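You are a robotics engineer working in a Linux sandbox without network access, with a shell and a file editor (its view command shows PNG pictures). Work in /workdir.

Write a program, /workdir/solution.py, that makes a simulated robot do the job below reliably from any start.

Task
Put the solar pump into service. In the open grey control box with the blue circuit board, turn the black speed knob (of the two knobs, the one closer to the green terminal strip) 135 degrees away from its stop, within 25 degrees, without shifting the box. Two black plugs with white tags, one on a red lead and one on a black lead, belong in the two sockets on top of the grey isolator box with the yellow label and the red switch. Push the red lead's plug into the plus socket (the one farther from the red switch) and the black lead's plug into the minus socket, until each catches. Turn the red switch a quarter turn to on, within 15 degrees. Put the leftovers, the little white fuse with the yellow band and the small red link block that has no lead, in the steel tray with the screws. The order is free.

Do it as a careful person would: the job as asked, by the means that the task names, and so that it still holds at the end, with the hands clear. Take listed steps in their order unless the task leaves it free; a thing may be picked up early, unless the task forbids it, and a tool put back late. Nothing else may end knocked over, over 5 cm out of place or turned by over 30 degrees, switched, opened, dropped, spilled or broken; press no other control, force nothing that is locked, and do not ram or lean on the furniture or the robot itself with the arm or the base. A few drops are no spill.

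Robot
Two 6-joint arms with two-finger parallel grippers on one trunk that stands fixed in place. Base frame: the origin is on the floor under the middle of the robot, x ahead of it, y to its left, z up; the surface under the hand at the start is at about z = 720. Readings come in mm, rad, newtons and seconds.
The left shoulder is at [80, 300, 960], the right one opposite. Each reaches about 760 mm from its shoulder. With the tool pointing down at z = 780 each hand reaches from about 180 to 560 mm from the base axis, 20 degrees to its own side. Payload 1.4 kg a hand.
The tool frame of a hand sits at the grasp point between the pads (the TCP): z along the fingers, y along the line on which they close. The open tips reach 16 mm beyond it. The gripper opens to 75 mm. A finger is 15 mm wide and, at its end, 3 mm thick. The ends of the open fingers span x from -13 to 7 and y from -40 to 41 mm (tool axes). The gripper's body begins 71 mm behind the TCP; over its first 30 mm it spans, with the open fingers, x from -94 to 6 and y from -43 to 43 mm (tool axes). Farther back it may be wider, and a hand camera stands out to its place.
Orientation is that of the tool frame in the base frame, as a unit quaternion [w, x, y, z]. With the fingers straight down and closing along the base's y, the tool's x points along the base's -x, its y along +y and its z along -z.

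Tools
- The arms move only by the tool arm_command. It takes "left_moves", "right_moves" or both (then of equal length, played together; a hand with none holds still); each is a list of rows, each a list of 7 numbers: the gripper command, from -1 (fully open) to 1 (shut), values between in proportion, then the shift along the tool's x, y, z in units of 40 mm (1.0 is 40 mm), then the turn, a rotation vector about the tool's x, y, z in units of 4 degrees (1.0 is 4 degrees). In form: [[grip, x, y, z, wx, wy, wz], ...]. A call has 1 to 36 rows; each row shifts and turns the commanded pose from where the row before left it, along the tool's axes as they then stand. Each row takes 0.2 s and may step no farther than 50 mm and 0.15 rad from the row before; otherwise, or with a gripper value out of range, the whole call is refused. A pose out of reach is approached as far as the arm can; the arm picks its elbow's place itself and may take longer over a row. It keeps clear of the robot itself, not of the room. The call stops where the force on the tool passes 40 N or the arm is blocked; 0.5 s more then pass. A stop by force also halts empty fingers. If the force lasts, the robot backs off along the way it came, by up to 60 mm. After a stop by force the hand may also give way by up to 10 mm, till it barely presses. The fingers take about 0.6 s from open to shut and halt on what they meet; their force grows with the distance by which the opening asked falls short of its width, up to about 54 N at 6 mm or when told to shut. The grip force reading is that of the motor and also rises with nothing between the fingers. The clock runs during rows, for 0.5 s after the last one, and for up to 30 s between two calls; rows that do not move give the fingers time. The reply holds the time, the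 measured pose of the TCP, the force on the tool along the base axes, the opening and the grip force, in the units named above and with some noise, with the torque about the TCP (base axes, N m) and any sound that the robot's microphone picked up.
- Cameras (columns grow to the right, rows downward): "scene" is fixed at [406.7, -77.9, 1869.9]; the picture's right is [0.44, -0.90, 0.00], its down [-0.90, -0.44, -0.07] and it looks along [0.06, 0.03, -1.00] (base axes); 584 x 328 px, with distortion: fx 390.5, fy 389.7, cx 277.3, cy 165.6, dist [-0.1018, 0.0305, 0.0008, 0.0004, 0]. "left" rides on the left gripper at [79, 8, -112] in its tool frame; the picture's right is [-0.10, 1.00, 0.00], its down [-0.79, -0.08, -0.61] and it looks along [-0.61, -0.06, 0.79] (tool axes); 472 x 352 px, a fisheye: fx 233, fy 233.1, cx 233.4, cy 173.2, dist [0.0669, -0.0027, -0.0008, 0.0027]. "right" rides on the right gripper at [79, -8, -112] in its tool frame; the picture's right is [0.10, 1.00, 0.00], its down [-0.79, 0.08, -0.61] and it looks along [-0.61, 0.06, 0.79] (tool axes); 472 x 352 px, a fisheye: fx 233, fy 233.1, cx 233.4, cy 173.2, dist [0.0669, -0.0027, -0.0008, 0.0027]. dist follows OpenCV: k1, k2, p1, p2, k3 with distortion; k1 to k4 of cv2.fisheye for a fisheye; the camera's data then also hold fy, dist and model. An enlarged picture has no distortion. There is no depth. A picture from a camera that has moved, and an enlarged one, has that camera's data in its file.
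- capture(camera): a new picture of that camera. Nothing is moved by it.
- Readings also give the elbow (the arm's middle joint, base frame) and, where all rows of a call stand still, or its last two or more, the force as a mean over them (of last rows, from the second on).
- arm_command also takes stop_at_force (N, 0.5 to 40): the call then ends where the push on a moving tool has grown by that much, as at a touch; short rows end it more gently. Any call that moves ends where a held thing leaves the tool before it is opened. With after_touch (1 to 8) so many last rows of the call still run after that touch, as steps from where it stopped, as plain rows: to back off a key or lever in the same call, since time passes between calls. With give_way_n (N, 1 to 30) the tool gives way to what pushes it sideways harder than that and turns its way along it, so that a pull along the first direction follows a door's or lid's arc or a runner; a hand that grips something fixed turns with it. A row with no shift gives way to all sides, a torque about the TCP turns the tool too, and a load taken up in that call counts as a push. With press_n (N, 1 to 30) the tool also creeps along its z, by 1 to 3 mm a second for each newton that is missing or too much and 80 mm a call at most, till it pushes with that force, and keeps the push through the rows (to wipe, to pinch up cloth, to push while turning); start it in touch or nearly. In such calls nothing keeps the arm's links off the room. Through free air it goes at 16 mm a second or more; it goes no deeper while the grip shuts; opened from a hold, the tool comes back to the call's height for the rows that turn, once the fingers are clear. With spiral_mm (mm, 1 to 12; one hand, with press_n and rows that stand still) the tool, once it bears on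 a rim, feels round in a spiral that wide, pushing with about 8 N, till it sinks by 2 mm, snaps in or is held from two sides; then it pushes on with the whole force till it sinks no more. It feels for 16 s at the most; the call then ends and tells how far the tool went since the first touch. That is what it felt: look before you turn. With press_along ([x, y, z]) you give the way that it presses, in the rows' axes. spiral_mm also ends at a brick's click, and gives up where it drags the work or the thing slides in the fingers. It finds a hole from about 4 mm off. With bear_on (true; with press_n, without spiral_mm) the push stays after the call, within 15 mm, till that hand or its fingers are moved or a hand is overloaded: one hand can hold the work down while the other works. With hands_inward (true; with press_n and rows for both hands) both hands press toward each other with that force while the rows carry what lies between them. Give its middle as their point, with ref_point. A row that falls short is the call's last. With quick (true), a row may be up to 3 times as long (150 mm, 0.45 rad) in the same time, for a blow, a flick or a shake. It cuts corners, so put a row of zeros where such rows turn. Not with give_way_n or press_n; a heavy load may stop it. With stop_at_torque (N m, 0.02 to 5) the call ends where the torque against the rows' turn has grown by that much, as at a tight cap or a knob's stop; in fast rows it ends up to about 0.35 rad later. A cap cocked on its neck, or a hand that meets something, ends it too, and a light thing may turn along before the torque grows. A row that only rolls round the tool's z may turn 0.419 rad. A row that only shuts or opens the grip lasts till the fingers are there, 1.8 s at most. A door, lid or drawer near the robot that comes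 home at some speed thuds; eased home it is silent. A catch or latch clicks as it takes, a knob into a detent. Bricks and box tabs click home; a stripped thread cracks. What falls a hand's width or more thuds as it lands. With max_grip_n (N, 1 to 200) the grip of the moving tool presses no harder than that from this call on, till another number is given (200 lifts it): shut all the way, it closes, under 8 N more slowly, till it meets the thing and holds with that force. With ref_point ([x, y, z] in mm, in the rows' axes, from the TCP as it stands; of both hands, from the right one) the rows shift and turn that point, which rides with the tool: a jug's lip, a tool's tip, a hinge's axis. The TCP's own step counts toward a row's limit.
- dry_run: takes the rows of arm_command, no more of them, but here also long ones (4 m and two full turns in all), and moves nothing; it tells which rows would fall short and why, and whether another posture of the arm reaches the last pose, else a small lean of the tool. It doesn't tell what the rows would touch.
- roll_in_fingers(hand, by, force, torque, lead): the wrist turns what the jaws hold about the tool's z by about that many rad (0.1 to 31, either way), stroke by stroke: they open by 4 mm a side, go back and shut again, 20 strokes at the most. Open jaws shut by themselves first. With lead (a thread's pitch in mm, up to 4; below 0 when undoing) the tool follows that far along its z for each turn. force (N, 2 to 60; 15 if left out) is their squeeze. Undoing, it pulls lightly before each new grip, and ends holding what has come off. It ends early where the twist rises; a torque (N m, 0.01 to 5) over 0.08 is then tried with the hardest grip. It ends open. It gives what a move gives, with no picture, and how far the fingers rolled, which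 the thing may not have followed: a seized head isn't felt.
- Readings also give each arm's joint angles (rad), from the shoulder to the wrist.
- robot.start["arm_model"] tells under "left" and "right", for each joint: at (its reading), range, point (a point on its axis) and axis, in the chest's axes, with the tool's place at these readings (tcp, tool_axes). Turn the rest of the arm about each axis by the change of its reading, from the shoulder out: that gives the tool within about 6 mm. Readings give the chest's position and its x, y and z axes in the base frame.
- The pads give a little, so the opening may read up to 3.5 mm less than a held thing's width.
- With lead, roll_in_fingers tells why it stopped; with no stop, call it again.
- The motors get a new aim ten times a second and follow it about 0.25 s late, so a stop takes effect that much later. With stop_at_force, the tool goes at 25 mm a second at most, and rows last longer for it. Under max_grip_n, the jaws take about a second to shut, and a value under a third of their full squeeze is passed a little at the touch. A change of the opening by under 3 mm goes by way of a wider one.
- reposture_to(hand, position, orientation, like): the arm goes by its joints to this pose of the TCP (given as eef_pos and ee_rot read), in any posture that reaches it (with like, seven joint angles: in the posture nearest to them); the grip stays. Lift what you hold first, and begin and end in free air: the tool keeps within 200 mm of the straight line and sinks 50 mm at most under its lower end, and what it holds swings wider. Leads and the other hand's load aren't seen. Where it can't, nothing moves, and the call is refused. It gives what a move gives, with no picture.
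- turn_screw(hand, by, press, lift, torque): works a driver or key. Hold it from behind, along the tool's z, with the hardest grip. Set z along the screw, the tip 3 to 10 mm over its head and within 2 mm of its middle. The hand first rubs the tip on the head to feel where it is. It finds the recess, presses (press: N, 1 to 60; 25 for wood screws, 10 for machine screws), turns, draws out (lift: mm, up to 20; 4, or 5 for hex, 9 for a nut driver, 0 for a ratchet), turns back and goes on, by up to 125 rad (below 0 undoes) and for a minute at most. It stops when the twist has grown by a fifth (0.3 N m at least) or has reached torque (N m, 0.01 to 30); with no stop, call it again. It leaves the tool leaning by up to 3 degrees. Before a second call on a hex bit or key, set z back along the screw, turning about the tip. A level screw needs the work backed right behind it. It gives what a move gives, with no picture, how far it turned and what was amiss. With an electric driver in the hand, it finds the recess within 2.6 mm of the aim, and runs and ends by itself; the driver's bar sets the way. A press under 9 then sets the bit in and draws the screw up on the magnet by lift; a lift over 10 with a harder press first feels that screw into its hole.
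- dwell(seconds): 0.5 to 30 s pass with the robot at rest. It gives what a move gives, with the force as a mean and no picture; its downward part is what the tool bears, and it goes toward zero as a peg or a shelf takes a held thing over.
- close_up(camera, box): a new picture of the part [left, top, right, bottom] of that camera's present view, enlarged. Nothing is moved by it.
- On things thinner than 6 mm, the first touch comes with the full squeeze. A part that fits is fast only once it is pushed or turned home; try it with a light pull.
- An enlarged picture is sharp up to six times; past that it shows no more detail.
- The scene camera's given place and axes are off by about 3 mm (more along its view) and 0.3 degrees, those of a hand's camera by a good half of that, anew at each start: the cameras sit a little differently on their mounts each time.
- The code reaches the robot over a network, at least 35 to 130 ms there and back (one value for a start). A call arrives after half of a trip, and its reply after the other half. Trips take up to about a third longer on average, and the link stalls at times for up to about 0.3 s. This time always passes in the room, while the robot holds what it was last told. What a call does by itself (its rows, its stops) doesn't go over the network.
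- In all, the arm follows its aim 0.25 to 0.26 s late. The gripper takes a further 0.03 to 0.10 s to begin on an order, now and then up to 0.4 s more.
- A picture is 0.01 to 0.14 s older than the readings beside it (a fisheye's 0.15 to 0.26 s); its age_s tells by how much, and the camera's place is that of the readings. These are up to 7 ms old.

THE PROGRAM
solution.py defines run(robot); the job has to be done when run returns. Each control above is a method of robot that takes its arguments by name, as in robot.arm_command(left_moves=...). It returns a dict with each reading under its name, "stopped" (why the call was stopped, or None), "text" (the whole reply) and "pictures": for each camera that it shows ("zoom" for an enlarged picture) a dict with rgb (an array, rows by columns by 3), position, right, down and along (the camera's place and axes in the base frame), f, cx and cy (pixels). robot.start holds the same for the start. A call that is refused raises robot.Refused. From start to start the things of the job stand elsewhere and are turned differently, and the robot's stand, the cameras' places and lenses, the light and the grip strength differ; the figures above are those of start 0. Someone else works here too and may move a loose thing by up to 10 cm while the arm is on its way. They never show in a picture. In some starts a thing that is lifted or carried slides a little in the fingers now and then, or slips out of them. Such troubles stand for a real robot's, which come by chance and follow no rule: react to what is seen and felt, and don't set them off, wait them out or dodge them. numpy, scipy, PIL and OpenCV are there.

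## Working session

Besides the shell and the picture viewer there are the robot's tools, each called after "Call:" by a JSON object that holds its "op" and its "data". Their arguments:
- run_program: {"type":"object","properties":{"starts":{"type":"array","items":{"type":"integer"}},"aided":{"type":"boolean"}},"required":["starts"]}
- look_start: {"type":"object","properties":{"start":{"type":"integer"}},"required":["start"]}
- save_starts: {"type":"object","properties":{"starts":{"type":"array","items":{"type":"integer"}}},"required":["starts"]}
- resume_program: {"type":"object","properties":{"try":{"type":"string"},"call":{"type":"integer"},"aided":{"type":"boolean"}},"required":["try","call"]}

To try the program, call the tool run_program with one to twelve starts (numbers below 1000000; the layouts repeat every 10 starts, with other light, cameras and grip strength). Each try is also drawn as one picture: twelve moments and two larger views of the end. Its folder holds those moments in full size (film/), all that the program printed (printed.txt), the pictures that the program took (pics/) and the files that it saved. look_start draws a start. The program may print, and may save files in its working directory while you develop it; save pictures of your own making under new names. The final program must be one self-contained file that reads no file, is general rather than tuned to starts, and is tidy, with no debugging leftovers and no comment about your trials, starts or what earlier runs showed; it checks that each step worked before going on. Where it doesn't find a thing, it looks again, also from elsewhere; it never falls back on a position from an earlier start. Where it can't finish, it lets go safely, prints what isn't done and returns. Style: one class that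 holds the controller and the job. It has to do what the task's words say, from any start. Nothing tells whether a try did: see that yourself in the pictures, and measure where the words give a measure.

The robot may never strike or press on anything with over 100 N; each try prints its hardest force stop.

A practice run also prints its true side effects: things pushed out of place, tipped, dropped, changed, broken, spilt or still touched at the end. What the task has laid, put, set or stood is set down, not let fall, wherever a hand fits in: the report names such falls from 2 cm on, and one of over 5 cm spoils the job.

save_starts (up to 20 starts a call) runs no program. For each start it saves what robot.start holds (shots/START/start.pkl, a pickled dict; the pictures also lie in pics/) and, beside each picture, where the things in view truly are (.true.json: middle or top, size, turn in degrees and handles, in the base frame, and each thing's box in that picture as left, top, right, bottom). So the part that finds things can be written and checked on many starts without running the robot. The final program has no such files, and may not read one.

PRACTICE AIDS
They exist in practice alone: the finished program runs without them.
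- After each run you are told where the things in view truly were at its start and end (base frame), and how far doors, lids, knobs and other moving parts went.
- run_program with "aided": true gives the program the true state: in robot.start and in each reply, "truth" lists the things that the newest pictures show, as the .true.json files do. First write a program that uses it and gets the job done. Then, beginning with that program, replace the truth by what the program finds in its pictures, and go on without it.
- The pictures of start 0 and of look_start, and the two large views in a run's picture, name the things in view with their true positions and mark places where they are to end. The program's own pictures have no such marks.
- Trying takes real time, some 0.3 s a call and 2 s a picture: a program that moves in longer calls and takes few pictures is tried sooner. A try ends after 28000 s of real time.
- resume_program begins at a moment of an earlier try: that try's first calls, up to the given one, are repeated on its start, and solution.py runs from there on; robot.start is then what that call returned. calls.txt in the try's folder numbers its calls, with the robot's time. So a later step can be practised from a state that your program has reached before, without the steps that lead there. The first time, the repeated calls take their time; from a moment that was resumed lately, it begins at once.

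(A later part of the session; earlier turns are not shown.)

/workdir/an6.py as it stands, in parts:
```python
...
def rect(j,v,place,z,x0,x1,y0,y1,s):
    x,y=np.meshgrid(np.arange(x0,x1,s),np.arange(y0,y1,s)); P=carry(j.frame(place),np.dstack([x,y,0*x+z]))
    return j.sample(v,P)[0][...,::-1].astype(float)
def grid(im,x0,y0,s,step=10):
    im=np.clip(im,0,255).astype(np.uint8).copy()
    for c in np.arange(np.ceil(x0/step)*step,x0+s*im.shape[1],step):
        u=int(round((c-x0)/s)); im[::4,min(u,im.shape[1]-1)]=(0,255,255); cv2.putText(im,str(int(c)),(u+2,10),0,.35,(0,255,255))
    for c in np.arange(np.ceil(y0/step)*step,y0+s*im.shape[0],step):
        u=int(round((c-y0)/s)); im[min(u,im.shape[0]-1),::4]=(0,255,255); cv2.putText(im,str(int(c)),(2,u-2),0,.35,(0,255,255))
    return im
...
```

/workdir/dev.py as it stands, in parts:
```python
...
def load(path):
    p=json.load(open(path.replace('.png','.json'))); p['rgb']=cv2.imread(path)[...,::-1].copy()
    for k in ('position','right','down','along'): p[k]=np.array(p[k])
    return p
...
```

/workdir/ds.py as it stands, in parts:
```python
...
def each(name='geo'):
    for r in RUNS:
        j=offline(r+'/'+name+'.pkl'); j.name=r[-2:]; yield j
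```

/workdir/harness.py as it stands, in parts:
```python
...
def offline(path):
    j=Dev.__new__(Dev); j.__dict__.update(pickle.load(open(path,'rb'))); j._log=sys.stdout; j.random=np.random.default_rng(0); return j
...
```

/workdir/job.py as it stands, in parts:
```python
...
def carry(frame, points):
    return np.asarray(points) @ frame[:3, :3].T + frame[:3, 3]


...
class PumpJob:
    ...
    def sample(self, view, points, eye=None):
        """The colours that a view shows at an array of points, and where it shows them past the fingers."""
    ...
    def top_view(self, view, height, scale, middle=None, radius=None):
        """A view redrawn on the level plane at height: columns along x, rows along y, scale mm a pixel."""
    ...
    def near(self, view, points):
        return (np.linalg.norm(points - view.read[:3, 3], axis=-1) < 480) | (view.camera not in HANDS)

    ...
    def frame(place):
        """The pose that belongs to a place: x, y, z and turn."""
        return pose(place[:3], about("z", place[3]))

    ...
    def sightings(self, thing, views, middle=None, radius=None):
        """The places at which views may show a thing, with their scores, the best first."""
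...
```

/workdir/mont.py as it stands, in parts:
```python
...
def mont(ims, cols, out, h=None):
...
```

```bash
cd /workdir && cat src/30_see.py && cat harness.py && cat exp_insert.py && cat ds.py && cat build.sh mz.sh
```

```text
    # ---------------------------------------------------------------- finding things

    @staticmethod
    def frame(place):
        """The pose that belongs to a place: x, y, z and turn."""
        return pose(place[:3], about("z", place[3]))

    def likeness(self, thing, view, places, span):
        """How well a view shows a thing at each of some places, from the tints span mm to either side of its edges."""
        points = thing.edges[:, :3] + span * np.array([-1, 1])[:, None, None] * thing.edges[:, 3:]
        x, y, z = points.reshape(-1, 3).T
        cos, sin = np.cos(np.radians(places[:, 3:])), np.sin(np.radians(places[:, 3:]))
        rgb, valid = self.sample(view, places[:, None, :3] + np.dstack([cos * x - sin * y, sin * x + cos * y, 0 * cos + z]))
        inner, outer = np.split(np.log(rgb + np.float32(12)), 2, axis=1)
        valid = np.logical_and(*np.split(valid, 2, axis=1))
        steps = np.sum((inner - outer) * thing.tints, -1)
        steps = valid * steps / np.sqrt(0.6 + steps ** 2)
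        groups = (steps @ thing.members + 0.03) / (valid @ thing.members + 0.1)
        return groups.mean(1) - 0.7 * groups.std(1)

    def fit(self, thing, views, place, spread, pivot=(0, 0, 0), count=300, finest=1.2):
        """The place near a given one at which some views show a thing best, and how well they do."""
        best, spread, pivot = np.array([place], float), np.array(spread, float), complex(*pivot[:2])
        for step in range(8):
            parents = best[np.arange(count if step == 0 else 200) % len(best)]
            places = parents + spread * self.random.uniform(-1, 1, parents.shape)
            places[:len(best)] = best
            swing = pivot * (np.exp(1j * np.radians(parents[:, 3])) - np.exp(1j * np.radians(places[:, 3])))
            places[:, :2] += np.c_[swing.real, swing.imag]
            span = max(finest, min(0.6 * spread[0], 3.0))
            scores = np.mean([self.likeness(thing, view, places, span) for view in views], 0)
            best, spread = places[np.argsort(-scores)[:max(1, 8 - 2 * step)]], np.minimum(0.6 * spread, [6, 6, 6, 9])
        return best[0], scores.max()

    def blobs(self, top, tint, size, count):
        """The places in a top view where a tint stands out most from its surroundings."""
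        layer, size = top.log @ tint.astype(np.float32), size / top.scale
        strength = (local_mean(layer, top.valid, size) - local_mean(layer, top.valid, 2.2 * size)) * top.valid
        rows, columns = np.nonzero((strength == cv2.dilate(strength, np.ones((2 * int(size) + 3,) * 2))) & (strength > 0))
        best = np.argsort(-strength[rows, columns])[:count]
        return self.spot(top, columns[best], rows[best])

    def sightings(self, thing, views, middle=None, radius=None):
        """The places at which views may show a thing, with their scores, the best first."""
        found = []
        for view in filter(None, views):
            sharp = view.picture["f"] / (view.read[2, 3] - self.bench)
            top = self.top_view(view, self.bench + thing.seed_at[2], max(1.0, thing.seed_size / 4), middle, radius)
            for seed in self.blobs(top, thing.seed_tint, thing.seed_size, 5) if top else []:
                place, score = self.fit(thing, [view], [*(seed - thing.seed_at)[:2], self.bench, 0],
                                        [thing.reach, thing.reach, 0, 180], thing.seed_at, int(200 * thing.reach), max(0.6, 1.3 / sharp))
                found.append(Record(place=place, score=score, view=view))
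        return sorted(found, key=lambda sighting: -sighting.score)

import sys, os, pickle, time, traceback, glob
sys.path.insert(0,'/workdir')
import numpy as np, cv2
import job
from job import *
np.set_printoptions(precision=1,suppress=True,linewidth=200)
class Dev(PumpJob):
    def __init__(s,robot,state=None,at=None):
        s._log=open('log.txt','w'); s.ncalls=0; s.truth={}
        if state:
            s.__dict__.update(pickle.load(open(state,'rb'))); s.robot=robot
            if at:
                s.ncalls=at; s.reading=robot.start
                for h in HANDS: s.arms[h].aim,s.arms[h].grip=s.trace[at][h]
        else:
            PumpJob.__init__(s,robot); s.note(robot.start)
    def note(s,r):
        for t in r.get('truth') or []: s.truth[t['name']]=t
    def P(s,*a): print(s.ncalls,*a,file=s._log,flush=True)
    def call(s,c,**k):
        s.ncalls+=1
        r=PumpJob.call(s,c,**k); s.note(r); s.mark()
        extra=[l for l in r['text'].split('\n') if not l.startswith(('left_','right_','chest','t:','taken')) and 'joints allow' not in l and 'times; it has' not in l and l.strip() and (r['stopped'] or 'stops so far' not in l)]
        if extra: s.P('  >>',c,' | '.join(extra)[:330])
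        return r
    def mark(s): s.__dict__.setdefault('trace',{})[s.ncalls]={h:(s.arms[h].aim.copy(),s.arms[h].grip) for h in HANDS}
    def make_view(s,c,p):
        v=PumpJob.make_view(s,c,p); v.call=s.ncalls; v.truth=dict(s.truth); s.__dict__.setdefault('allviews',[]).append(v); return v
    def send(s,*a,**k):
        r=PumpJob.send(s,*a,**k); s.mark(); return r
    def save(s,name):
        pickle.dump({k:v for k,v in s.__dict__.items() if k not in('robot','_log','dbg')},open(name+'.pkl','wb')); s.P('saved',name)
    def T(s,n): return np.array(s.truth[n]['centre'],float)
    def show(s,h,tag=''):
        T=s.tool(h); s.P(tag,h,T[:3,3],'z',np.round(T[:3,2],3).tolist(),'F',s.reading[h+'_force'],'w',s.opening(h))
def offline(path):
    j=Dev.__new__(Dev); j.__dict__.update(pickle.load(open(path,'rb'))); j._log=sys.stdout; j.random=np.random.default_rng(0); return j
def last(n=1): return sorted(glob.glob('/workdir/runs/*'))[-n]
def vray(j,v,uv):
    p=v.picture; E=j.eye(v); d=E[:3,:3]@[(uv[0]-p['cx'])/p['f'],(uv[1]-p['cy'])/p['f'],1]; return E[:3,3],unit(d)
def vtri(j,obs):
    A=np.zeros((3,3));b=np.zeros(3);R=[vray(j,v,uv) for v,uv in obs]
    for o,d in R: M=np.eye(3)-np.outer(d,d);A+=M;b+=M@o
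    X=np.linalg.solve(A,b); return X,max(np.linalg.norm(np.cross(X-o,d)) for o,d in R).round(1)
def draw_top(t,step=10):
    im=t.rgb[...,::-1].copy(); im[~t.valid]//=3
    for k in (0,1):
        for c in np.arange(np.ceil(t.origin[k]/step)*step,t.origin[k]+t.scale*im.shape[1-k],step):
            u=int(round((c-t.origin[k])/t.scale))
            cv2.line(im,*(((u,0),(u,6)) if k==0 else ((0,u),(6,u))),(0,255,255))
            if c%(2*step)==0: cv2.putText(im,str(int(c)),(u-12,18) if k==0 else (8,u+4),0,0.35,(0,255,255))
    return im
def logsettle(s,h,g,tol=0.8,tries=6):
    np.set_printoptions(precision=2)
    for i in range(tries):
        q=s.joints(h); l0=s.aimed_joints(h)-q; need=s.solve(h,g@np.linalg.inv(s.tool(h))@s.true_chain(h,q)[0],q)[0]-q
        d=PumpJob.settle(s,h,g,tol,1); q1=s.joints(h)
        s.P('  lead',np.degrees(l0),'need',np.degrees(need),'aim',np.degrees(s.aimed_joints(h)-q),'moved',np.degrees(q1-q),round(d,1))
        if d<tol: break
    np.set_printoptions(precision=1); return d
Trouble=RuntimeError
import sys; sys.path.insert(0,'/workdir')
from harness import *
def run(robot):
    j=Dev(robot,'/workdir/runs/014_start1/grid.pkl',260); h='right'; arm=j.arms[h]
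    np.set_printoptions(precision=1)
    K=np.array([80,80,80,10,10,10.]); band=np.radians([0.2, 0.62, 0.45, 0.45, 0.3, 0.28])
    th=68; tl=np.array([-1,0,10.])+32*np.array([np.sin(np.radians(th)),0,np.cos(np.radians(th))])
    sock=np.array([682.9,-150.9,793]); az=j.outward(h,sock); R=pointing(az,th); Rz=about('z',az); sock=sock+Rz@[2.3,.5,-2.4]
    tip=lambda: Rz.T@(carry(j.tool(h),tl)-sock)
    def I(d,rx=0,ry=0):
        W=Rz@about('x',rx)@about('y',ry)@Rz.T@R; return pose(sock+Rz@d-W@tl,W)
    off=np.radians([0,0,-.3,-.5,.1,0])
    def cmd(d,F,rx=0,ry=0):
        c=j.solve(h,I(d,rx,ry),j.joints(h))[0]; T,p,ax=j.true_chain(h,c)
        return j.chain(h,c+off+np.cross(ax,carry(T,tl)-p)@(Rz@F)*1e-3/K)[0]
    side=np.array([1,1,1,1,1,1.]); lead=np.radians([.25,.7,.25,-.1,.3,.25])
    def arrive(G,n):
        nonlocal lead
        tq=j.solve(h,G,j.joints(h))[0]
        for k in range(n):
            a=tq-side*(np.radians(1.3)*np.array([.6,.8,.8,1.2,1,1])+band); b=tq+lead
            j.send(h,[j.chain(h,a)[0]]*2+[j.chain(h,a+(b-a)*(i+1)/4)[0] for i in range(4)],rest=1)
            q=j.joints(h); T=j.tool(h)
            need=j.solve(h,G@np.linalg.inv(T)@j.true_chain(h,q)[0],q)[0]-q
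            lead=lead+.5*need
            e=carry(T,tl)-carry(G,tl)
            if np.linalg.norm(e[:2])<.7 and abs(e[2])<1.5: break
        return b
    A=np.arange(16)*np.pi/4
    def out():
        t=tip(); j.send(h,[cmd(t+[0,0,3],[0,0,3],2*np.sin(a),2*np.cos(a)) for a in A[:8]]); j.line(h,I([*tip()[:2],18]),step=8); j.line(h,I([-3,0,15],0,12))
    out()
    for e in ([0,0],[2,0],[-2,0],[0,2],[0,-2],[2,2],[-2,-2],[0,3],[3,-3]):
        e=np.array([*e,0.]); log=[]
        b=arrive(I(e+[-2,0,4],0,12),4); log.append(tip())
        j.send(h,[cmd(e+[-3,0,z],[0,0,-f],0,12) for z,f in ((2,0),(0,.5),(0,1.5),(0,2))]); log.append(tip())
        j.zoom('left',sock+5*UP,22)
        j.send(h,[cmd(e+[min(0,-3+a),0,-1],[min(2.5,a*.4),.8*np.sin(a),-3],0,12) for a in A]); log.append(tip())
        j.zoom('left',sock+5*UP,22)
        t=tip()
        j.send(h,[cmd(t*[1,1,0]+[0,0,-1.5],[2.5*(1-a/A[-1]),.8*np.sin(a),-4],0,12*(1-a/A[-1])) for a in A]); log.append(tip())
        t=tip()
        j.send(h,[cmd(t+[0,0,1],[0,0,-6],2*np.sin(a),2*np.cos(a)) for a in A]+[cmd(t+[0,0,1],[0,0,-3])]); log.append(tip())
        j.zoom('left',sock+5*UP,22)
        j.P(e[:2],*log)
        out()
    j.save('grid')
from harness import *
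from mont import mont
RUNS=sorted(glob.glob('/workdir/runs/019_*'))
def each(name='geo'):
    for r in RUNS:
        j=offline(r+'/'+name+'.pkl'); j.name=r[-2:]; yield j
#!/bin/bash
cd /workdir; cat src/*.py > job.py; python3 -c "import job"
#!/bin/bash
# mz.sh cols height [skip]: montage of zooms of the last run (without the scene picture of a resume)
cd /workdir; R=$(ls -d runs/* | tail -1); cut -c1-220 $R/log.txt | tail -${4:-60}
python3 mont.py v/a.png $1 $2 $(ls $R/pics/*_zoom.png | sort -V | tail -n +$((${3:-1}+1)))
```

```bash
cd /workdir && cat an5.py an6.py an7.py mont.py; cat solution.py | head -70; ls runs | tail -20; cat runs/019_start10/log.txt | tail -30; python3 - <<'E'
from harness import *
j=offline('runs/019_start10/geo.pkl')
print({k:(len(v) if isinstance(v,list) else 1) for k,v in j.shots.items()})
for k,v in j.truth.items(): print(k,v)
E
```

```text
from ds import *
N={'fuse':('yellow-banded suspect fuse',FUSE),'link':('tank sensor link',LINK),'plus':('plus array plug',PLUG),'minus':('minus array plug',PLUG),'tray':('screw tray',TRAY),'switch':('isolator switch',ISOLATOR)}
def true_place(j,k):
    t=j.truth[N[k][0]]; c=np.array(t['centre'],float); y=t.get('yaw') or 0
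    if k in('plus','minus'): y+=90; c=c+44*heading(y)+4.3*heading(y+90)
    if k in('link','tray'): y+=90
    return np.r_[c[:2],j.bench,y]
def draw(j,thing,v,place,r,px=170):
    c=carry(j.frame(place),thing.edges[:,:3].mean(0)); t=j.top_view(v,c[2],2*r/px,c,r); im=t.rgb[:px,:px,::-1].copy()
    P=carry(j.frame(place),thing.edges[:,:3]); P=t.eye+(P-t.eye)*((c[2]-t.eye[2])/(P[:,2]-t.eye[2]))[:,None]
    for p in P: cv2.circle(im,tuple(((p-t.origin)[:2]/t.scale).round().astype(int).tolist()),1,(0,255,0),-1)
    return im
if __name__=='__main__':
    ims={k:[] for k in N if k!='switch'}
    for j in each():
        out=[]
        for k in ims:
            v=j.shots[k][0]; tp=true_place(j,k); s=j.sightings(N[k][1],[v])[0]; d=s.place-tp; d[3]=wrap(d[3],180 if k in('fuse','tray') else 360)
            out.append(f'{k} {s.score:.2f} {d[[0,1,3]]}'); ims[k].append(draw(j,N[k][1],v,s.place,{'fuse':24,'link':24,'tray':75}.get(k,58),250))
        print(j.name,*out)
    mont([ims[k][i] for i in (0,4) for k in ims],5,'v/a.png')
from an5 import *
def rect(j,v,place,z,x0,x1,y0,y1,s):
    x,y=np.meshgrid(np.arange(x0,x1,s),np.arange(y0,y1,s)); P=carry(j.frame(place),np.dstack([x,y,0*x+z]))
    return j.sample(v,P)[0][...,::-1].astype(float)
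def grid(im,x0,y0,s,step=10):
    im=np.clip(im,0,255).astype(np.uint8).copy()
    for c in np.arange(np.ceil(x0/step)*step,x0+s*im.shape[1],step):
        u=int(round((c-x0)/s)); im[::4,min(u,im.shape[1]-1)]=(0,255,255); cv2.putText(im,str(int(c)),(u+2,10),0,.35,(0,255,255))
    for c in np.arange(np.ceil(y0/step)*step,y0+s*im.shape[0],step):
        u=int(round((c-y0)/s)); im[min(u,im.shape[0]-1),::4]=(0,255,255); cv2.putText(im,str(int(c)),(2,u-2),0,.35,(0,255,255))
    return im
if __name__=='__main__':
    A=[];B=[]
    for j in each():
        if j.name in('10','12','14','17','18'):
            v=j.shots['plus'][0]; s=j.sightings(PLUG,[v])[0]; A.append(rect(j,v,s.place,8,-105,5,-24,14,.15))
        if j.name in('12','14'):
            v=j.shots['link'][0]; d=j.sightings(LINK,[v])[0].place-true_place(j,'link'); d[3]=0
            B.append(grid(rect(j,j.shots['tray'][0],true_place(j,'tray')+d,10,-65,65,-55,55,.3),-65,-55,.3))
    a=grid(np.mean(A,0)*1.3,-105,-24,.15); b=np.hstack(B); o=np.zeros((a.shape[0]+b.shape[0],max(a.shape[1],b.shape[1]),3),np.uint8); o[:a.shape[0],:a.shape[1]]=a; o[a.shape[0]:,:b.shape[1]]=b
    cv2.imwrite('v/a.png',o)
from an5 import *
kinds=sys.argv[1].split(','); bad=[]
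for j in each():
    if len(sys.argv)>2 and j.name not in sys.argv[2]: continue
    out=[]
    for k in kinds:
        t0=time.time(); S=j.sightings(N[k][1],j.views); dt=time.time()-t0
        ks=['plus','minus'] if k=='plus' else [k]; hit=set()
        for kk in ks:
            tp=true_place(j,kk); good=[s for s in S if np.linalg.norm((s.place-tp)[:2])<20]; hit|={id(s) for s in good}
            out.append(f"{kk} "+' '.join(f'{s.view.camera[0]}{s.score*100:.0f}' for s in good[:3]))
        F=[s for s in S if id(s) not in hit]; out.append(f'F{F[0].score*100:.0f},{F[1].score*100:.0f}@{F[0].place[:2].round()} {dt:.0f}s |')
    print(j.name,*out,flush=True)
import sys, cv2, numpy as np
def mont(ims, cols, out, h=None):
    ims=[cv2.imread(i) if isinstance(i,str) else i for i in ims]
    ims=[cv2.cvtColor(i,cv2.COLOR_GRAY2BGR) if i.ndim==2 else i for i in ims]
    if h: ims=[cv2.resize(i,(int(i.shape[1]*h/i.shape[0]),h),interpolation=cv2.INTER_AREA if h<i.shape[0] else cv2.INTER_CUBIC) for i in ims]
    H=max(i.shape[0] for i in ims); W=max(i.shape[1] for i in ims)
    rows=(len(ims)+cols-1)//cols
    o=np.zeros((rows*H,cols*W,3),np.uint8)
    for k,i in enumerate(ims):
        o[k//cols*H:k//cols*H+i.shape[0],k%cols*W:k%cols*W+i.shape[1]]=i
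    cv2.imwrite(out,o)
if __name__=='__main__':
    mont(sys.argv[4:],int(sys.argv[2]),sys.argv[1],int(sys.argv[3]) or None)
import sys; sys.path.insert(0,'/workdir')
from harness import *
def run(robot):
    j=Dev(robot); t0=time.time()
    j.P(j.calibrate(), time.time()-t0); j.save('cal')
    j.shots={}
    def L(tag,h,p,r,**k):
        try: j.shots.setdefault(tag,[]).append(j.look(h,p,r,**k))
        except Trouble as e: j.P(tag,e)
    for n,tag in (('yellow-banded suspect fuse','fuse'),('tank sensor link','link'),('plus array plug','plus'),('screw tray','tray')):
        if n in j.truth: L(tag,'right',j.T(n),{'tray':85,'plus':75}.get(tag,45),distance={'tray':300,'plus':270}.get(tag,240))
    p=j.T('isolator switch')
    for sw,lt in ((0,0),(25,50),(-25,50)):
        L('sockets','right',p+[-27,105,0],50,swing=sw,least_tilt=lt); j.shots.setdefault('switch',[]).append(j.zoom('right',p,45))
    L('switch','right',p,45)
    j.park('right')
    L('minus','left',j.T('minus array plug'),75,distance=270)
    p=j.T('speed knob') if 'speed knob' in j.truth else j.T('minus array plug')+[141,19,44]
    for sw,lt in ((0,0),(-25,30),(25,30)): L('knob','left',p+[0,0,6],55,swing=sw,least_tilt=lt)
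    L('fuse','left',j.T('yellow-banded suspect fuse'),45)
    j.park('left'); j.save('geo')
008_start1
009_start1
010_start1
011_start1
012_start1
013_start1
014_start1
015_start1
016_start1
017_start1
018_start1
019_start10
019_start12
019_start13
019_start14
019_start15
019_start16
019_start17
019_start18
019_start19
60 {'scene': 162, 'right': 443, 'left': 452} 117.58844590187073
60 saved cal
94 saved geo
{'fuse': 2, 'link': 1, 'plus': 1, 'tray': 1, 'sockets': 3, 'switch': 4, 'minus': 1, 'knob': 3}
plus array plug {'name': 'plus array plug', 'centre': [419.0, -21.0, 729.0], 'size': [26.0, 17.0, 90.0], 'yaw': 0.0, 'tilt': 90, 'foot_top_z': [719.0, 738.0]}
array isolator box {'name': 'array isolator box', 'centre': [680.0, -230.0, 780.0], 'size': [224.0, 150.0, 120.0], 'yaw': -90.0, 'tilt': 0, 'foot_top_z': [720.0, 840.0]}
minus array plug {'name': 'minus array plug', 'centre': [451.0, 220.0, 729.0], 'size': [26.0, 17.0, 90.0], 'yaw': 171.0, 'tilt': 90, 'foot_top_z': [719.0, 738.0]}
isolator switch {'name': 'isolator switch', 'centre': [665.0, -278.0, 794.0], 'handles': [[666.0, -278.0, 802.0]], 'moves': 'turns', 'axis': [0.0, 0.0, 1.0], 'pivot': [666.0, -278.0, 784.0], 'now': 0.0, 'shut_open': [0.0, 90.0]}
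yellow-banded suspect fuse {'name': 'yellow-banded suspect fuse', 'centre': [216.0, 2.0, 725.0], 'size': [38.0, 10.0, 10.0], 'yaw': -177.0, 'tilt': 0, 'foot_top_z': [720.0, 730.0]}
screw tray {'name': 'screw tray', 'centre': [274.0, -308.0, 728.0], 'size': [90.0, 110.0, 16.0], 'yaw': 163.0, 'tilt': 0, 'foot_top_z': [720.0, 736.0]}
tank sensor link {'name': 'tank sensor link', 'centre': [214.0, -30.0, 727.0], 'size': [16.0, 13.0, 32.0], 'yaw': -90.0, 'tilt': 90, 'foot_top_z': [720.0, 733.0]}
knurled cover screw {'name': 'knurled cover screw', 'centre': [281.0, -273.0, 728.0], 'size': [11.0, 11.0, 35.0], 'yaw': -148.0, 'tilt': 82, 'foot_top_z': [720.0, 737.0]}
battery gland nut {'name': 'battery gland nut', 'centre': [509.0, 366.0, 767.0], 'handles': [[511.0, 365.0, 767.0]], 'moves': 'turns', 'axis': [0.98, -0.21, 0.0], 'pivot': [524.0, 362.0, 767.0], 'now': 0.0, 'shut_open': [0.0, 180.0]}
solar gland nut {'name': 'solar gland nut', 'centre': [502.0, 342.0, 767.0], 'handles': [[504.0, 342.0, 767.0]], 'moves': 'turns', 'axis': [0.98, -0.21, 0.0], 'pivot': [519.0, 338.0, 767.0], 'now': 0.0, 'shut_open': [0.0, 180.0]}
pump gland nut {'name': 'pump gland nut', 'centre': [492.0, 307.0, 767.0], 'handles': [[495.0, 307.0, 767.0]], 'moves': 'turns', 'axis': [0.98, -0.21, 0.0], 'pivot': [512.0, 303.0, 767.0], 'now': 0.0, 'shut_open': [0.0, 180.0]}
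black array lead {'name': 'black array lead', 'centre': [417.0, 582.0, 723.0], 'corners': [[461.0, 258.0, 728.0], [415.0, 910.0, 724.0], [415.0, 910.0, 724.0], [461.0, 258.0, 728.0]], 'top_z': 728.0}
red array lead {'name': 'red array lead', 'centre': [440.0, -293.0, 723.0], 'corners': [[476.0, -454.0, 723.0], [414.0, -60.0, 729.0], [414.0, -60.0, 729.0], [421.0, -453.0, 723.0]], 'top_z': 729.0}
P+ fork lug {'name': 'P+ fork lug', 'centre': [475.0, -155.0, 724.0], 'size': [7.0, 17.0, 30.0], 'yaw': 114.0, 'tilt': 90, 'foot_top_z': [720.0, 727.0]}
terminal screwdriver {'name': 'terminal screwdriver', 'centre': [547.0, -187.0, 732.0], 'size': [24.0, 24.0, 174.0], 'yaw': 2.0, 'tilt': 90, 'foot_top_z': [718.0, 746.0]}
W fork lug {'name': 'W fork lug', 'centre': [448.0, 655.0, 724.0], 'size': [7.0, 17.0, 30.0], 'yaw': -33.0, 'tilt': 90, 'foot_top_z': [720.0, 727.0]}
sealed battery No. 1 {'name': 'sealed battery No. 1', 'centre': [480.0, -700.0, 770.0], 'size': [151.0, 65.0, 100.0], 'yaw': -86.0, 'tilt': 0, 'foot_top_z': [720.0, 820.0]}
speed knob {'name': 'speed knob', 'centre': [592.0, 239.0, 773.0], 'handles': [[592.0, 239.0, 776.0]], 'moves': 'turns', 'axis': [0.0, 0.0, -1.0], 'pivot': [592.0, 239.0, 753.0], 'now': 0.0, 'shut_open': [0.0, 270.0]}
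mode switch {'name': 'mode switch', 'centre': [505.0, 385.0, 778.0], 'handles': [[501.0, 386.0, 778.0]], 'moves': 'turns', 'axis': [-0.21, -0.98, 0.0], 'pivot': [518.0, 382.0, 778.0], 'now': 0.0, 'shut_open': [-25.0, 25.0]}
sensor gland nut {'name': 'sensor gland nut', 'centre': [489.0, 276.0, 767.0], 'handles': [[491.0, 276.0, 767.0]], 'moves': 'turns', 'axis': [0.98, -0.21, 0.0], 'pivot': [505.0, 273.0, 767.0], 'now': 0.0, 'shut_open': [0.0, 180.0]}
COM2 terminal screw {'name': 'COM2 terminal screw', 'centre': [560.0, 268.0, 766.0], 'moves': 'turns', 'axis': [0.0, 0.0, -1.0], 'pivot': [560.0, 268.0, 764.0], 'now': 0.0, 'shut_open': [0.0, 360.0]}
TANK terminal screw {'name': 'TANK terminal screw', 'centre': [558.0, 259.0, 766.0], 'moves': 'turns', 'axis': [0.0, 0.0, -1.0], 'pivot': [558.0, 259.0, 764.0], 'now': 0.0, 'shut_open': [0.0, 360.0]}
WELL terminal screw {'name': 'WELL terminal screw', 'centre': [564.0, 287.0, 766.0], 'moves': 'turns', 'axis': [0.0, 0.0, -1.0], 'pivot': [564.0, 287.0, 764.0], 'now': 0.0, 'shut_open': [0.0, 360.0]}
COM1 terminal screw {'name': 'COM1 terminal screw', 'centre': [562.0, 277.0, 766.0], 'moves': 'turns', 'axis': [0.0, 0.0, -1.0], 'pivot': [562.0, 277.0, 764.0], 'now': 0.0, 'shut_open': [0.0, 360.0]}
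W terminal screw {'name': 'W terminal screw', 'centre': [567.0, 302.0, 766.0], 'moves': 'turns', 'axis': [0.0, 0.0, -1.0], 'pivot': [567.0, 302.0, 764.0], 'now': 0.0, 'shut_open': [0.0, 360.0]}
V terminal screw {'name': 'V terminal screw', 'centre': [569.0, 311.0, 766.0], 'moves': 'turns', 'axis': [0.0, 0.0, -1.0], 'pivot': [569.0, 311.0, 764.0], 'now': 0.0, 'shut_open': [0.0, 360.0]}
timer knob {'name': 'timer knob', 'centre': [624.0, 232.0, 773.0], 'handles': [[624.0, 232.0, 776.0]], 'moves': 'turns', 'axis': [0.0, 0.0, -1.0], 'pivot': [624.0, 232.0, 753.0], 'now': 0.0, 'shut_open': [0.0, 270.0]}
ballpoint pen {'name': 'ballpoint pen', 'centre': [621.0, 88.0, 733.0], 'size': [138.0, 12.0, 10.0], 'yaw': -88.0, 'tilt': 22, 'foot_top_z': [726.0, 740.0]}
tank test switch {'name': 'tank test switch', 'centre': [192.0, -27.0, 723.0], 'handles': [[190.0, -27.0, 723.0]], 'moves': 'turns', 'axis': [0.0, 0.0, 1.0], 'pivot': [199.0, -30.0, 723.0], 'now': -20.0, 'shut_open': [-20.0, 20.0]}
black test probe {'name': 'black test probe', 'centre': [642.0, -449.0, 726.0], 'size': [13.0, 13.0, 125.0], 'yaw': -90.0, 'tilt': 91, 'foot_top_z': [718.0, 734.0]}
fuse carrier {'name': 'fuse carrier', 'centre': [698.0, -175.0, 799.0], 'size': [21.0, 21.0, 30.0], 'yaw': -90.0, 'tilt': 0, 'foot_top_z': [784.0, 814.0]}
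black test lead {'name': 'black test lead', 'centre': [655.0, -396.0, 727.0], 'corners': [[854.0, -434.0, 765.0], [854.0, -434.0, 765.0], [545.0, -360.0, 722.0], [529.0, -437.0, 722.0]], 'top_z': 776.0}
red test probe {'name': 'red test probe', 'centre': [642.0, -492.0, 726.0], 'size': [13.0, 13.0, 125.0], 'yaw': -90.0, 'tilt': 91, 'foot_top_z': [718.0, 734.0]}
control box cover {'name': 'control box cover', 'centre': [684.0, 78.0, 731.0], 'size': [181.0, 280.0, 23.0], 'yaw': -101.0, 'tilt': 0, 'foot_top_z': [720.0, 743.0]}
spare cartridge fuse {'name': 'spare cartridge fuse', 'centre': [859.0, -320.0, 725.0], 'size': [38.0, 10.0, 10.0], 'yaw': -98.0, 'tilt': 9, 'foot_top_z': [719.0, 731.0]}
pump control box {'name': 'pump control box', 'centre': [646.0, 301.0, 759.0], 'size': [181.0, 288.0, 78.0], 'yaw': -102.0, 'tilt': 0, 'foot_top_z': [720.0, 798.0]}
```

View /workdir/start0/pics/000_scene.png

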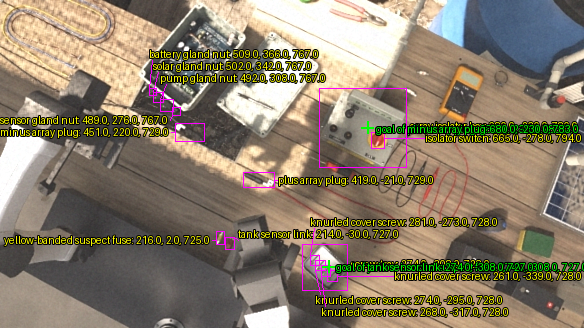

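```bash
cd /workdir && cat > an8.py <<'E'
from ds import *
tag=sys.argv[1]; idx=[int(i) for i in sys.argv[2].split(',')]
ims=[]
for j in each():
    if len(sys.argv)>3 and j.name not in sys.argv[3]: continue
    for i in idx:
        v=j.shots[tag][i]
        if v: ims.append(v.picture['rgb'][...,::-1].copy())
mont(ims,len(idx)*(2 if len(idx)==3 else 1) if len(idx)>1 else 5,'v/a.png',240)
E
python3 an8.py sockets 0,1,2 10,12,14,15,17,18; cp v/a.png v/b.png;  python3 an8.py knob 0,1,2 10,12,14,15,17,18
```

```text
(no output)
```

View /workdir/v/b.png

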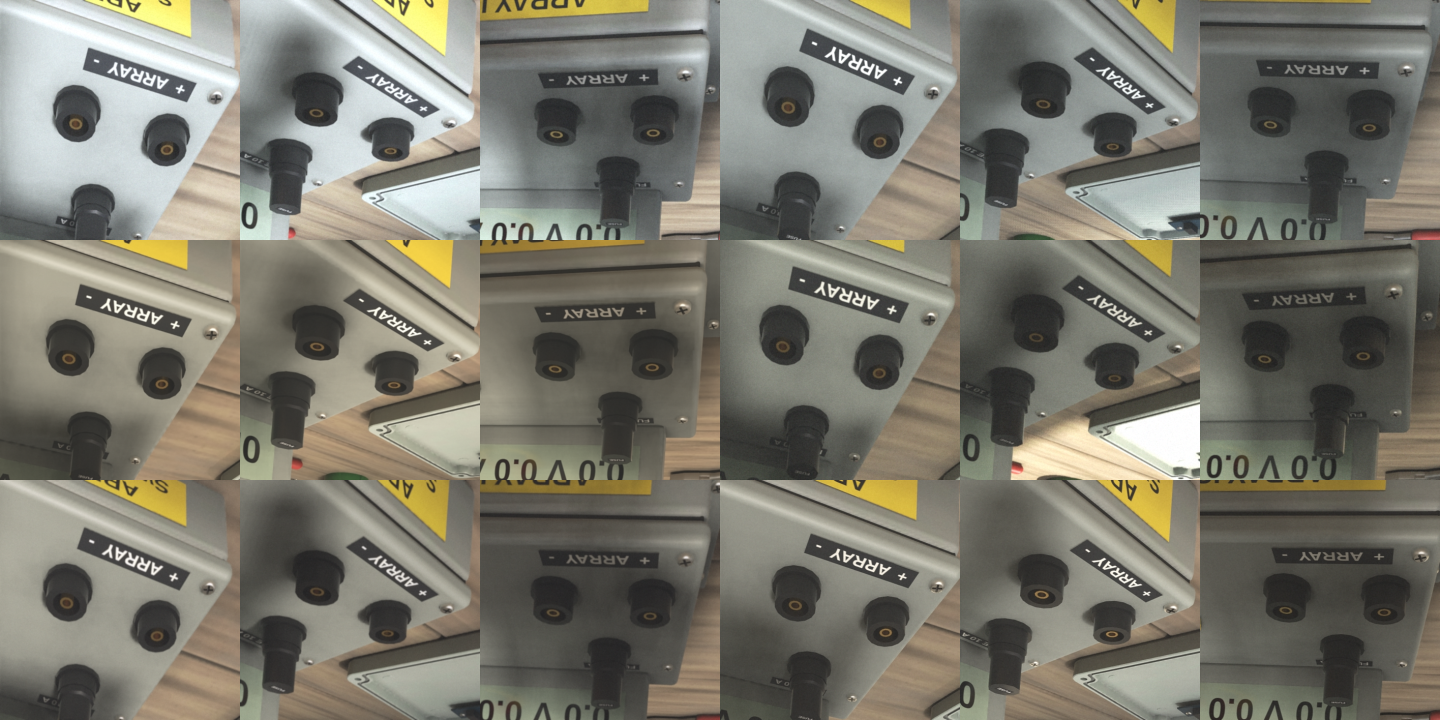

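View /workdir/v/a.png

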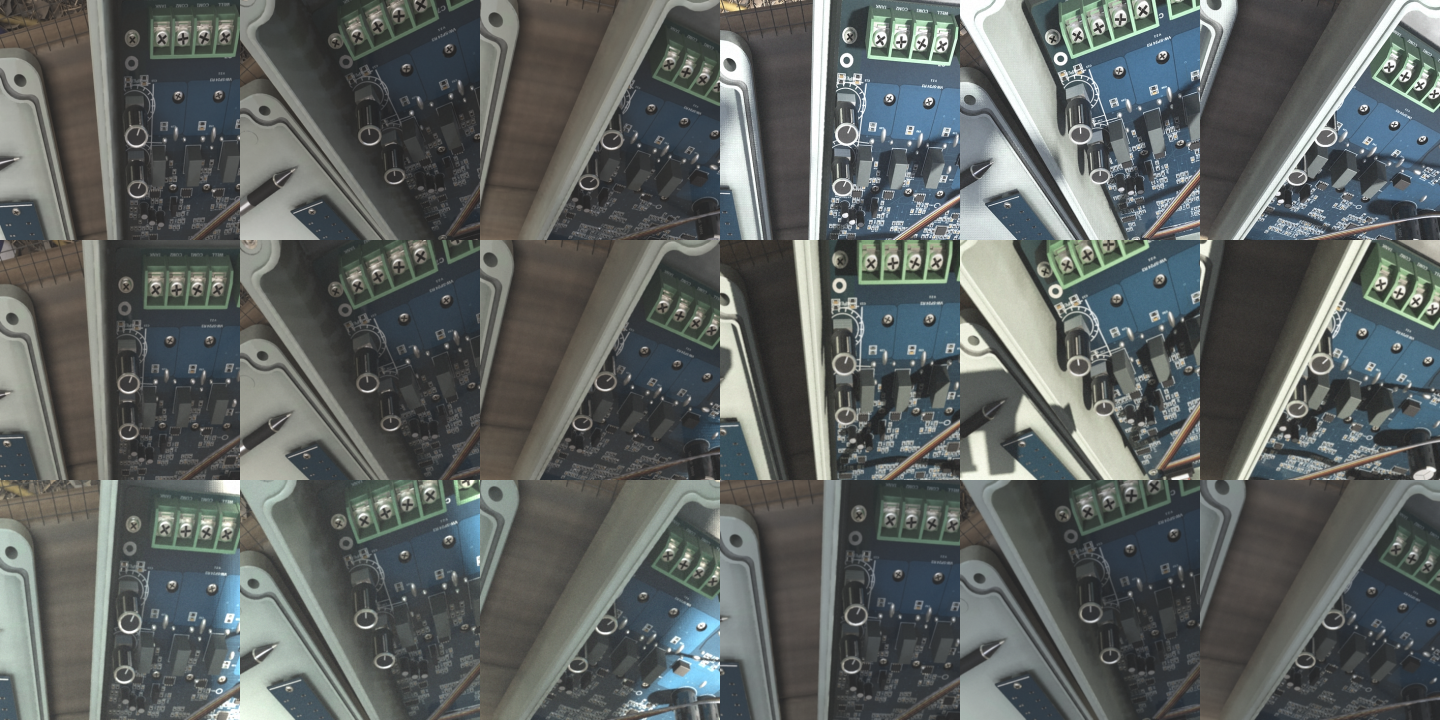

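```bash
cd /workdir && python3 - <<'E'
from an6 import *
ims=[]
for j in each():
    if j.name in ('10','15','17','18'):
        p=j.T('isolator switch'); 
        v=j.shots['switch'][3]
        s=j.sightings(ISOLATOR,j.views,p,60)[0]
        print(j.name,s.place,p,s.score,j.bench)
        ims.append(cv2.resize(v.picture['rgb'][...,::-1],(300,300)))
        ims.append(grid(rect(j,v,s.place,88,-37.5,37.5,-37.5,37.5,.25),-37.5,-37.5,.25))
for j in each():
    if j.name in ('10','15','17','18'):
        ims.append(cv2.resize(j.shots['tray'][0].picture['rgb'][...,::-1],(300,300)))
mont(ims,4,'v/a.png')
import json
for s in range(10):
    T={}
    for f in glob.glob(f'shots/{s}/pics/*.true.json'):
        d=json.load(open(f)); d=d if isinstance(d,list) else d.get('things',d)
        for t in d: T[t['name']]=t
    print(s,*[(n[:6],T[n]['centre'][:2],T[n].get('yaw')) for n in ('yellow-banded suspect fuse','screw tray','tank sensor link','plus array plug','minus array plug') if n in T])
E
```

```text
10 [ 666.1 -276.6  719.5   -2. ] [ 665. -278.  794.] 0.6606064574957959 719.4743489156874
15 [ 705.6 -279.4  719.5    0.7] [ 715. -278.  794.] 0.5791506563987792 719.5442415989079
17 [ 665.5 -228.7  720.4   -2. ] [ 665. -228.  794.] 0.6522474118578984 720.3804370188511
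18 [ 714.6 -223.3  721.7   -4.5] [ 715. -228.  794.] 0.5713898709117784 721.6889554052711
0 ('yellow', [216.0, 2.0], -177.0) ('screw ', [274.0, -308.0], 163.0) ('tank s', [214.0, -30.0], -90.0) ('plus a', [419.0, -21.0], 0.0) ('minus ', [451.0, 220.0], 171.0)
1 ('yellow', [410.0, -25.0], -167.0) ('screw ', [222.0, -135.0], -124.0) ('tank s', [264.0, -30.0], -90.0) ('plus a', [469.0, -21.0], 0.0) ('minus ', [501.0, 220.0], 171.0)
2 ('yellow', [259.0, 70.0], -1.0) ('screw ', [287.0, -137.0], 147.0) ('tank s', [214.0, 20.0], -90.0) ('plus a', [419.0, 29.0], 0.0) ('minus ', [451.0, 270.0], 171.0)
3 ('yellow', [270.0, 142.0], -86.0) ('screw ', [306.0, -44.0], -173.0) ('tank s', [214.0, 20.0], -90.0) ('plus a', [419.0, 29.0], 0.0) ('minus ', [451.0, 270.0], 171.0)
4 ('yellow', [222.0, 67.0], 171.0) ('screw ', [277.0, -190.0], -54.0) ('tank s', [264.0, -30.0], -90.0) ('plus a', [469.0, -21.0], 0.0) ('minus ', [501.0, 220.0], 171.0)
5 ('yellow', [205.0, 90.0], -58.0) ('screw ', [197.0, -188.0], 177.0) ('tank s', [264.0, -30.0], -90.0) ('plus a', [469.0, -21.0], 0.0) ('minus ', [501.0, 220.0], 171.0)
6 ('yellow', [278.0, 64.0], -113.0) ('screw ', [297.0, -244.0], 53.0) ('tank s', [214.0, -30.0], -90.0) ('plus a', [419.0, -21.0], 0.0) ('minus ', [451.0, 220.0], 171.0)
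7 ('yellow', [413.0, 108.0], -20.0) ('screw ', [203.0, -207.0], -95.0) ('tank s', [214.0, 20.0], -90.0) ('plus a', [419.0, 29.0], 0.0) ('minus ', [451.0, 270.0], 171.0)
8 ('yellow', [359.0, 146.0], -65.0) ('screw ', [243.0, -140.0], -69.0) ('tank s', [264.0, 20.0], -90.0) ('plus a', [469.0, 29.0], 0.0) ('minus ', [501.0, 270.0], 171.0)
9 ('yellow', [260.0, 66.0], -19.0) ('screw ', [278.0, -160.0], -160.0) ('tank s', [214.0, 20.0], -90.0) ('plus a', [419.0, 29.0], 0.0) ('minus ', [451.0, 270.0], 171.0)
```

View /workdir/v/a.png

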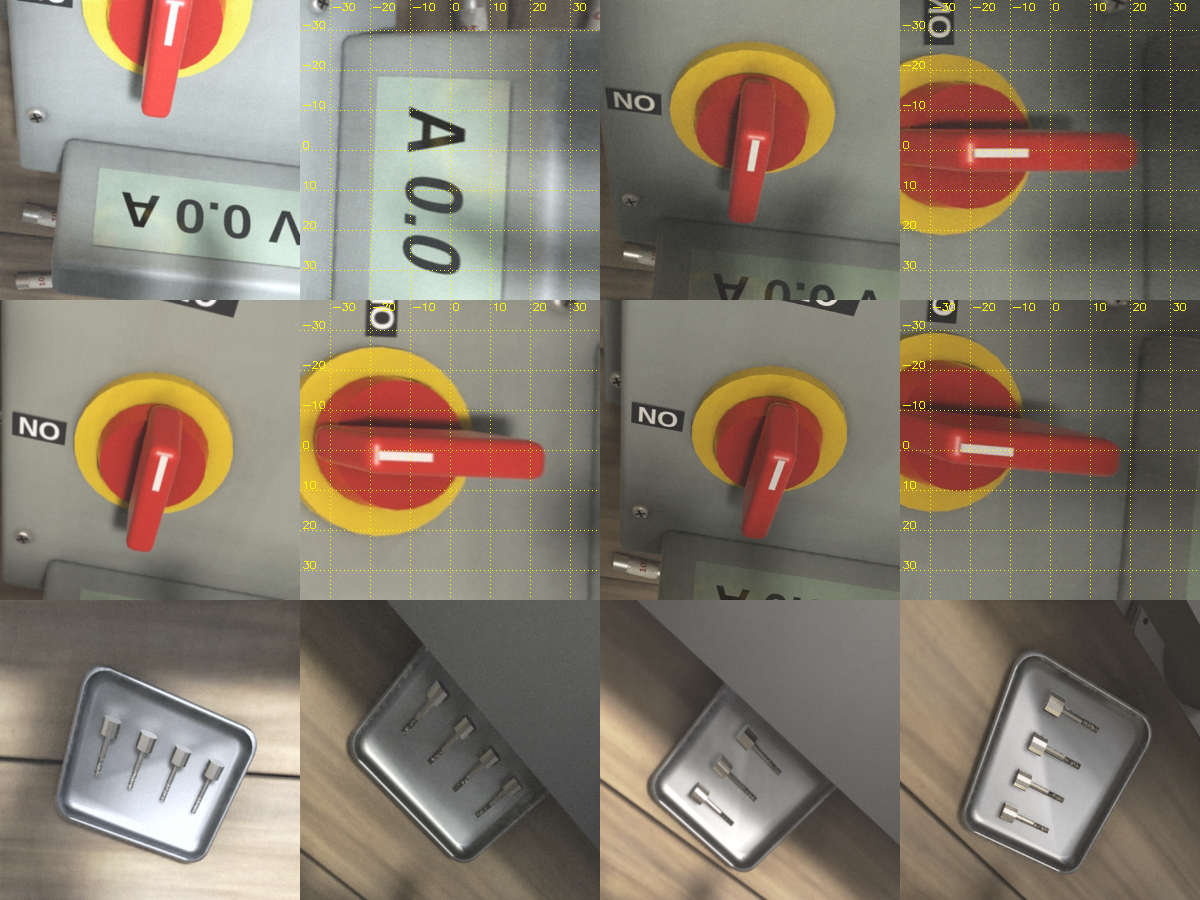

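```bash
cd /workdir && python3 - <<'E'
from an6 import *
ims=[]
for j in each():
    p=j.T('speed knob')+[16,-3,6.5]
    best=None
    for v in j.views:
        if v.camera=='scene':
            t=j.top_view(v,p[2],.4,p,60)
            if t.valid.mean()>.5 and (best is None or t.valid.mean()>best.valid.mean()): best=t; sh=v.picture['rgb'].shape,v.picture['f']
    ims.append(best.rgb[...,::-1]); print(sh,end=' ')
mont(ims,5,'v/a.png')
E
```

```text
((327, 584, 3), 1652.1) ((327, 584, 3), 1431.6) ((327, 584, 3), 1485.1) ((327, 584, 3), 1458.1) ((327, 584, 3), 1680.0) ((327, 584, 3), 1422.5) ((327, 584, 3), 1686.1) ((327, 584, 3), 1708.8) ((327, 584, 3), 1708.9) 
```

View /workdir/v/a.png

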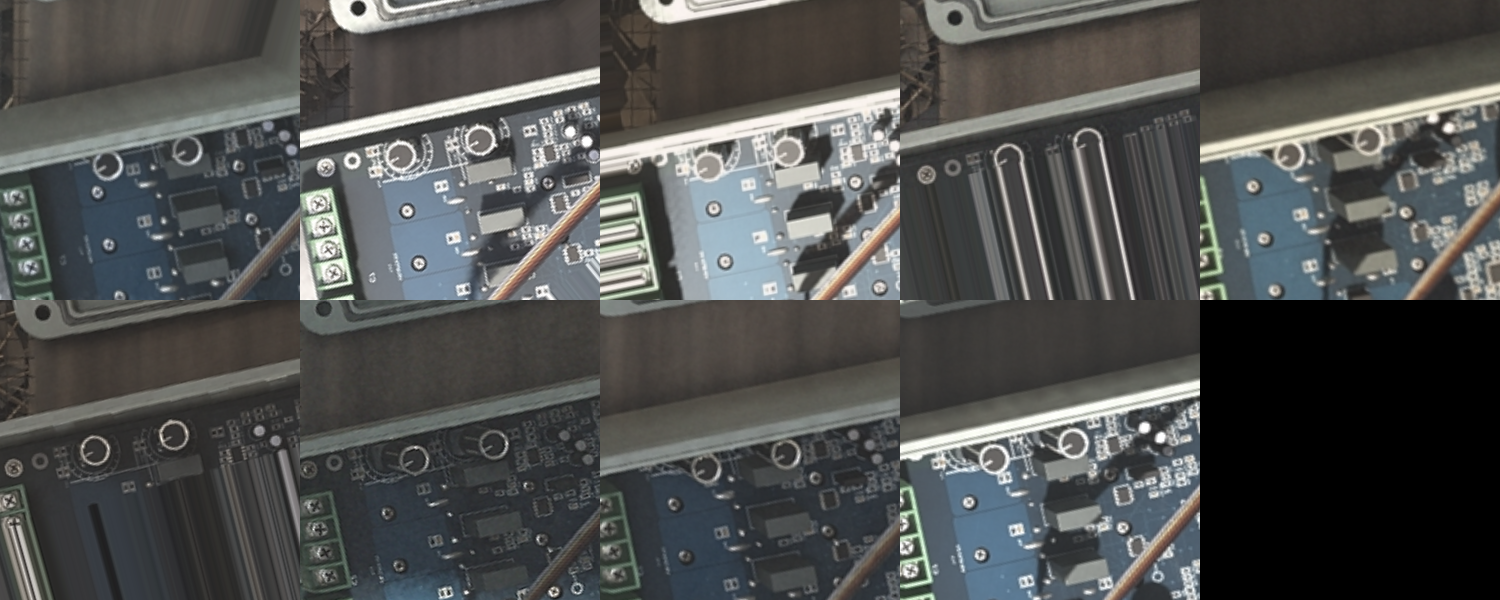

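```bash
cd /workdir && python3 - <<'E'
from an6 import *
ims=[]
for j in each():
    if j.name not in ('10','17'): continue
    p=j.T('speed knob'); pl=np.r_[p[:2],j.bench,-11.5]
    sc=[]
    for v in j.views:
        x,y=np.meshgrid(np.arange(-70,130,5.),np.arange(-30,220,5.)); P=carry(j.frame(pl),np.dstack([x,y,0*x+45]))
        sc.append(j.sample(v,P)[1].mean()*(1 if v.camera!='scene' else 1.2)*j.near(v,P).mean())
    for i in np.argsort(sc)[::-1][:3]:
        v=j.views[i]; ims.append(grid(1.5*rect(j,v,pl,47,-80,100,-40,240,.6),-80,-40,.6,20)); print(v.camera,sc[i])
mont(ims,6,'v/a.png')
E
```

```text
scene 1.125
left 0.9075
left 0.8975
scene 1.1112
left 0.979
left 0.75095625
```

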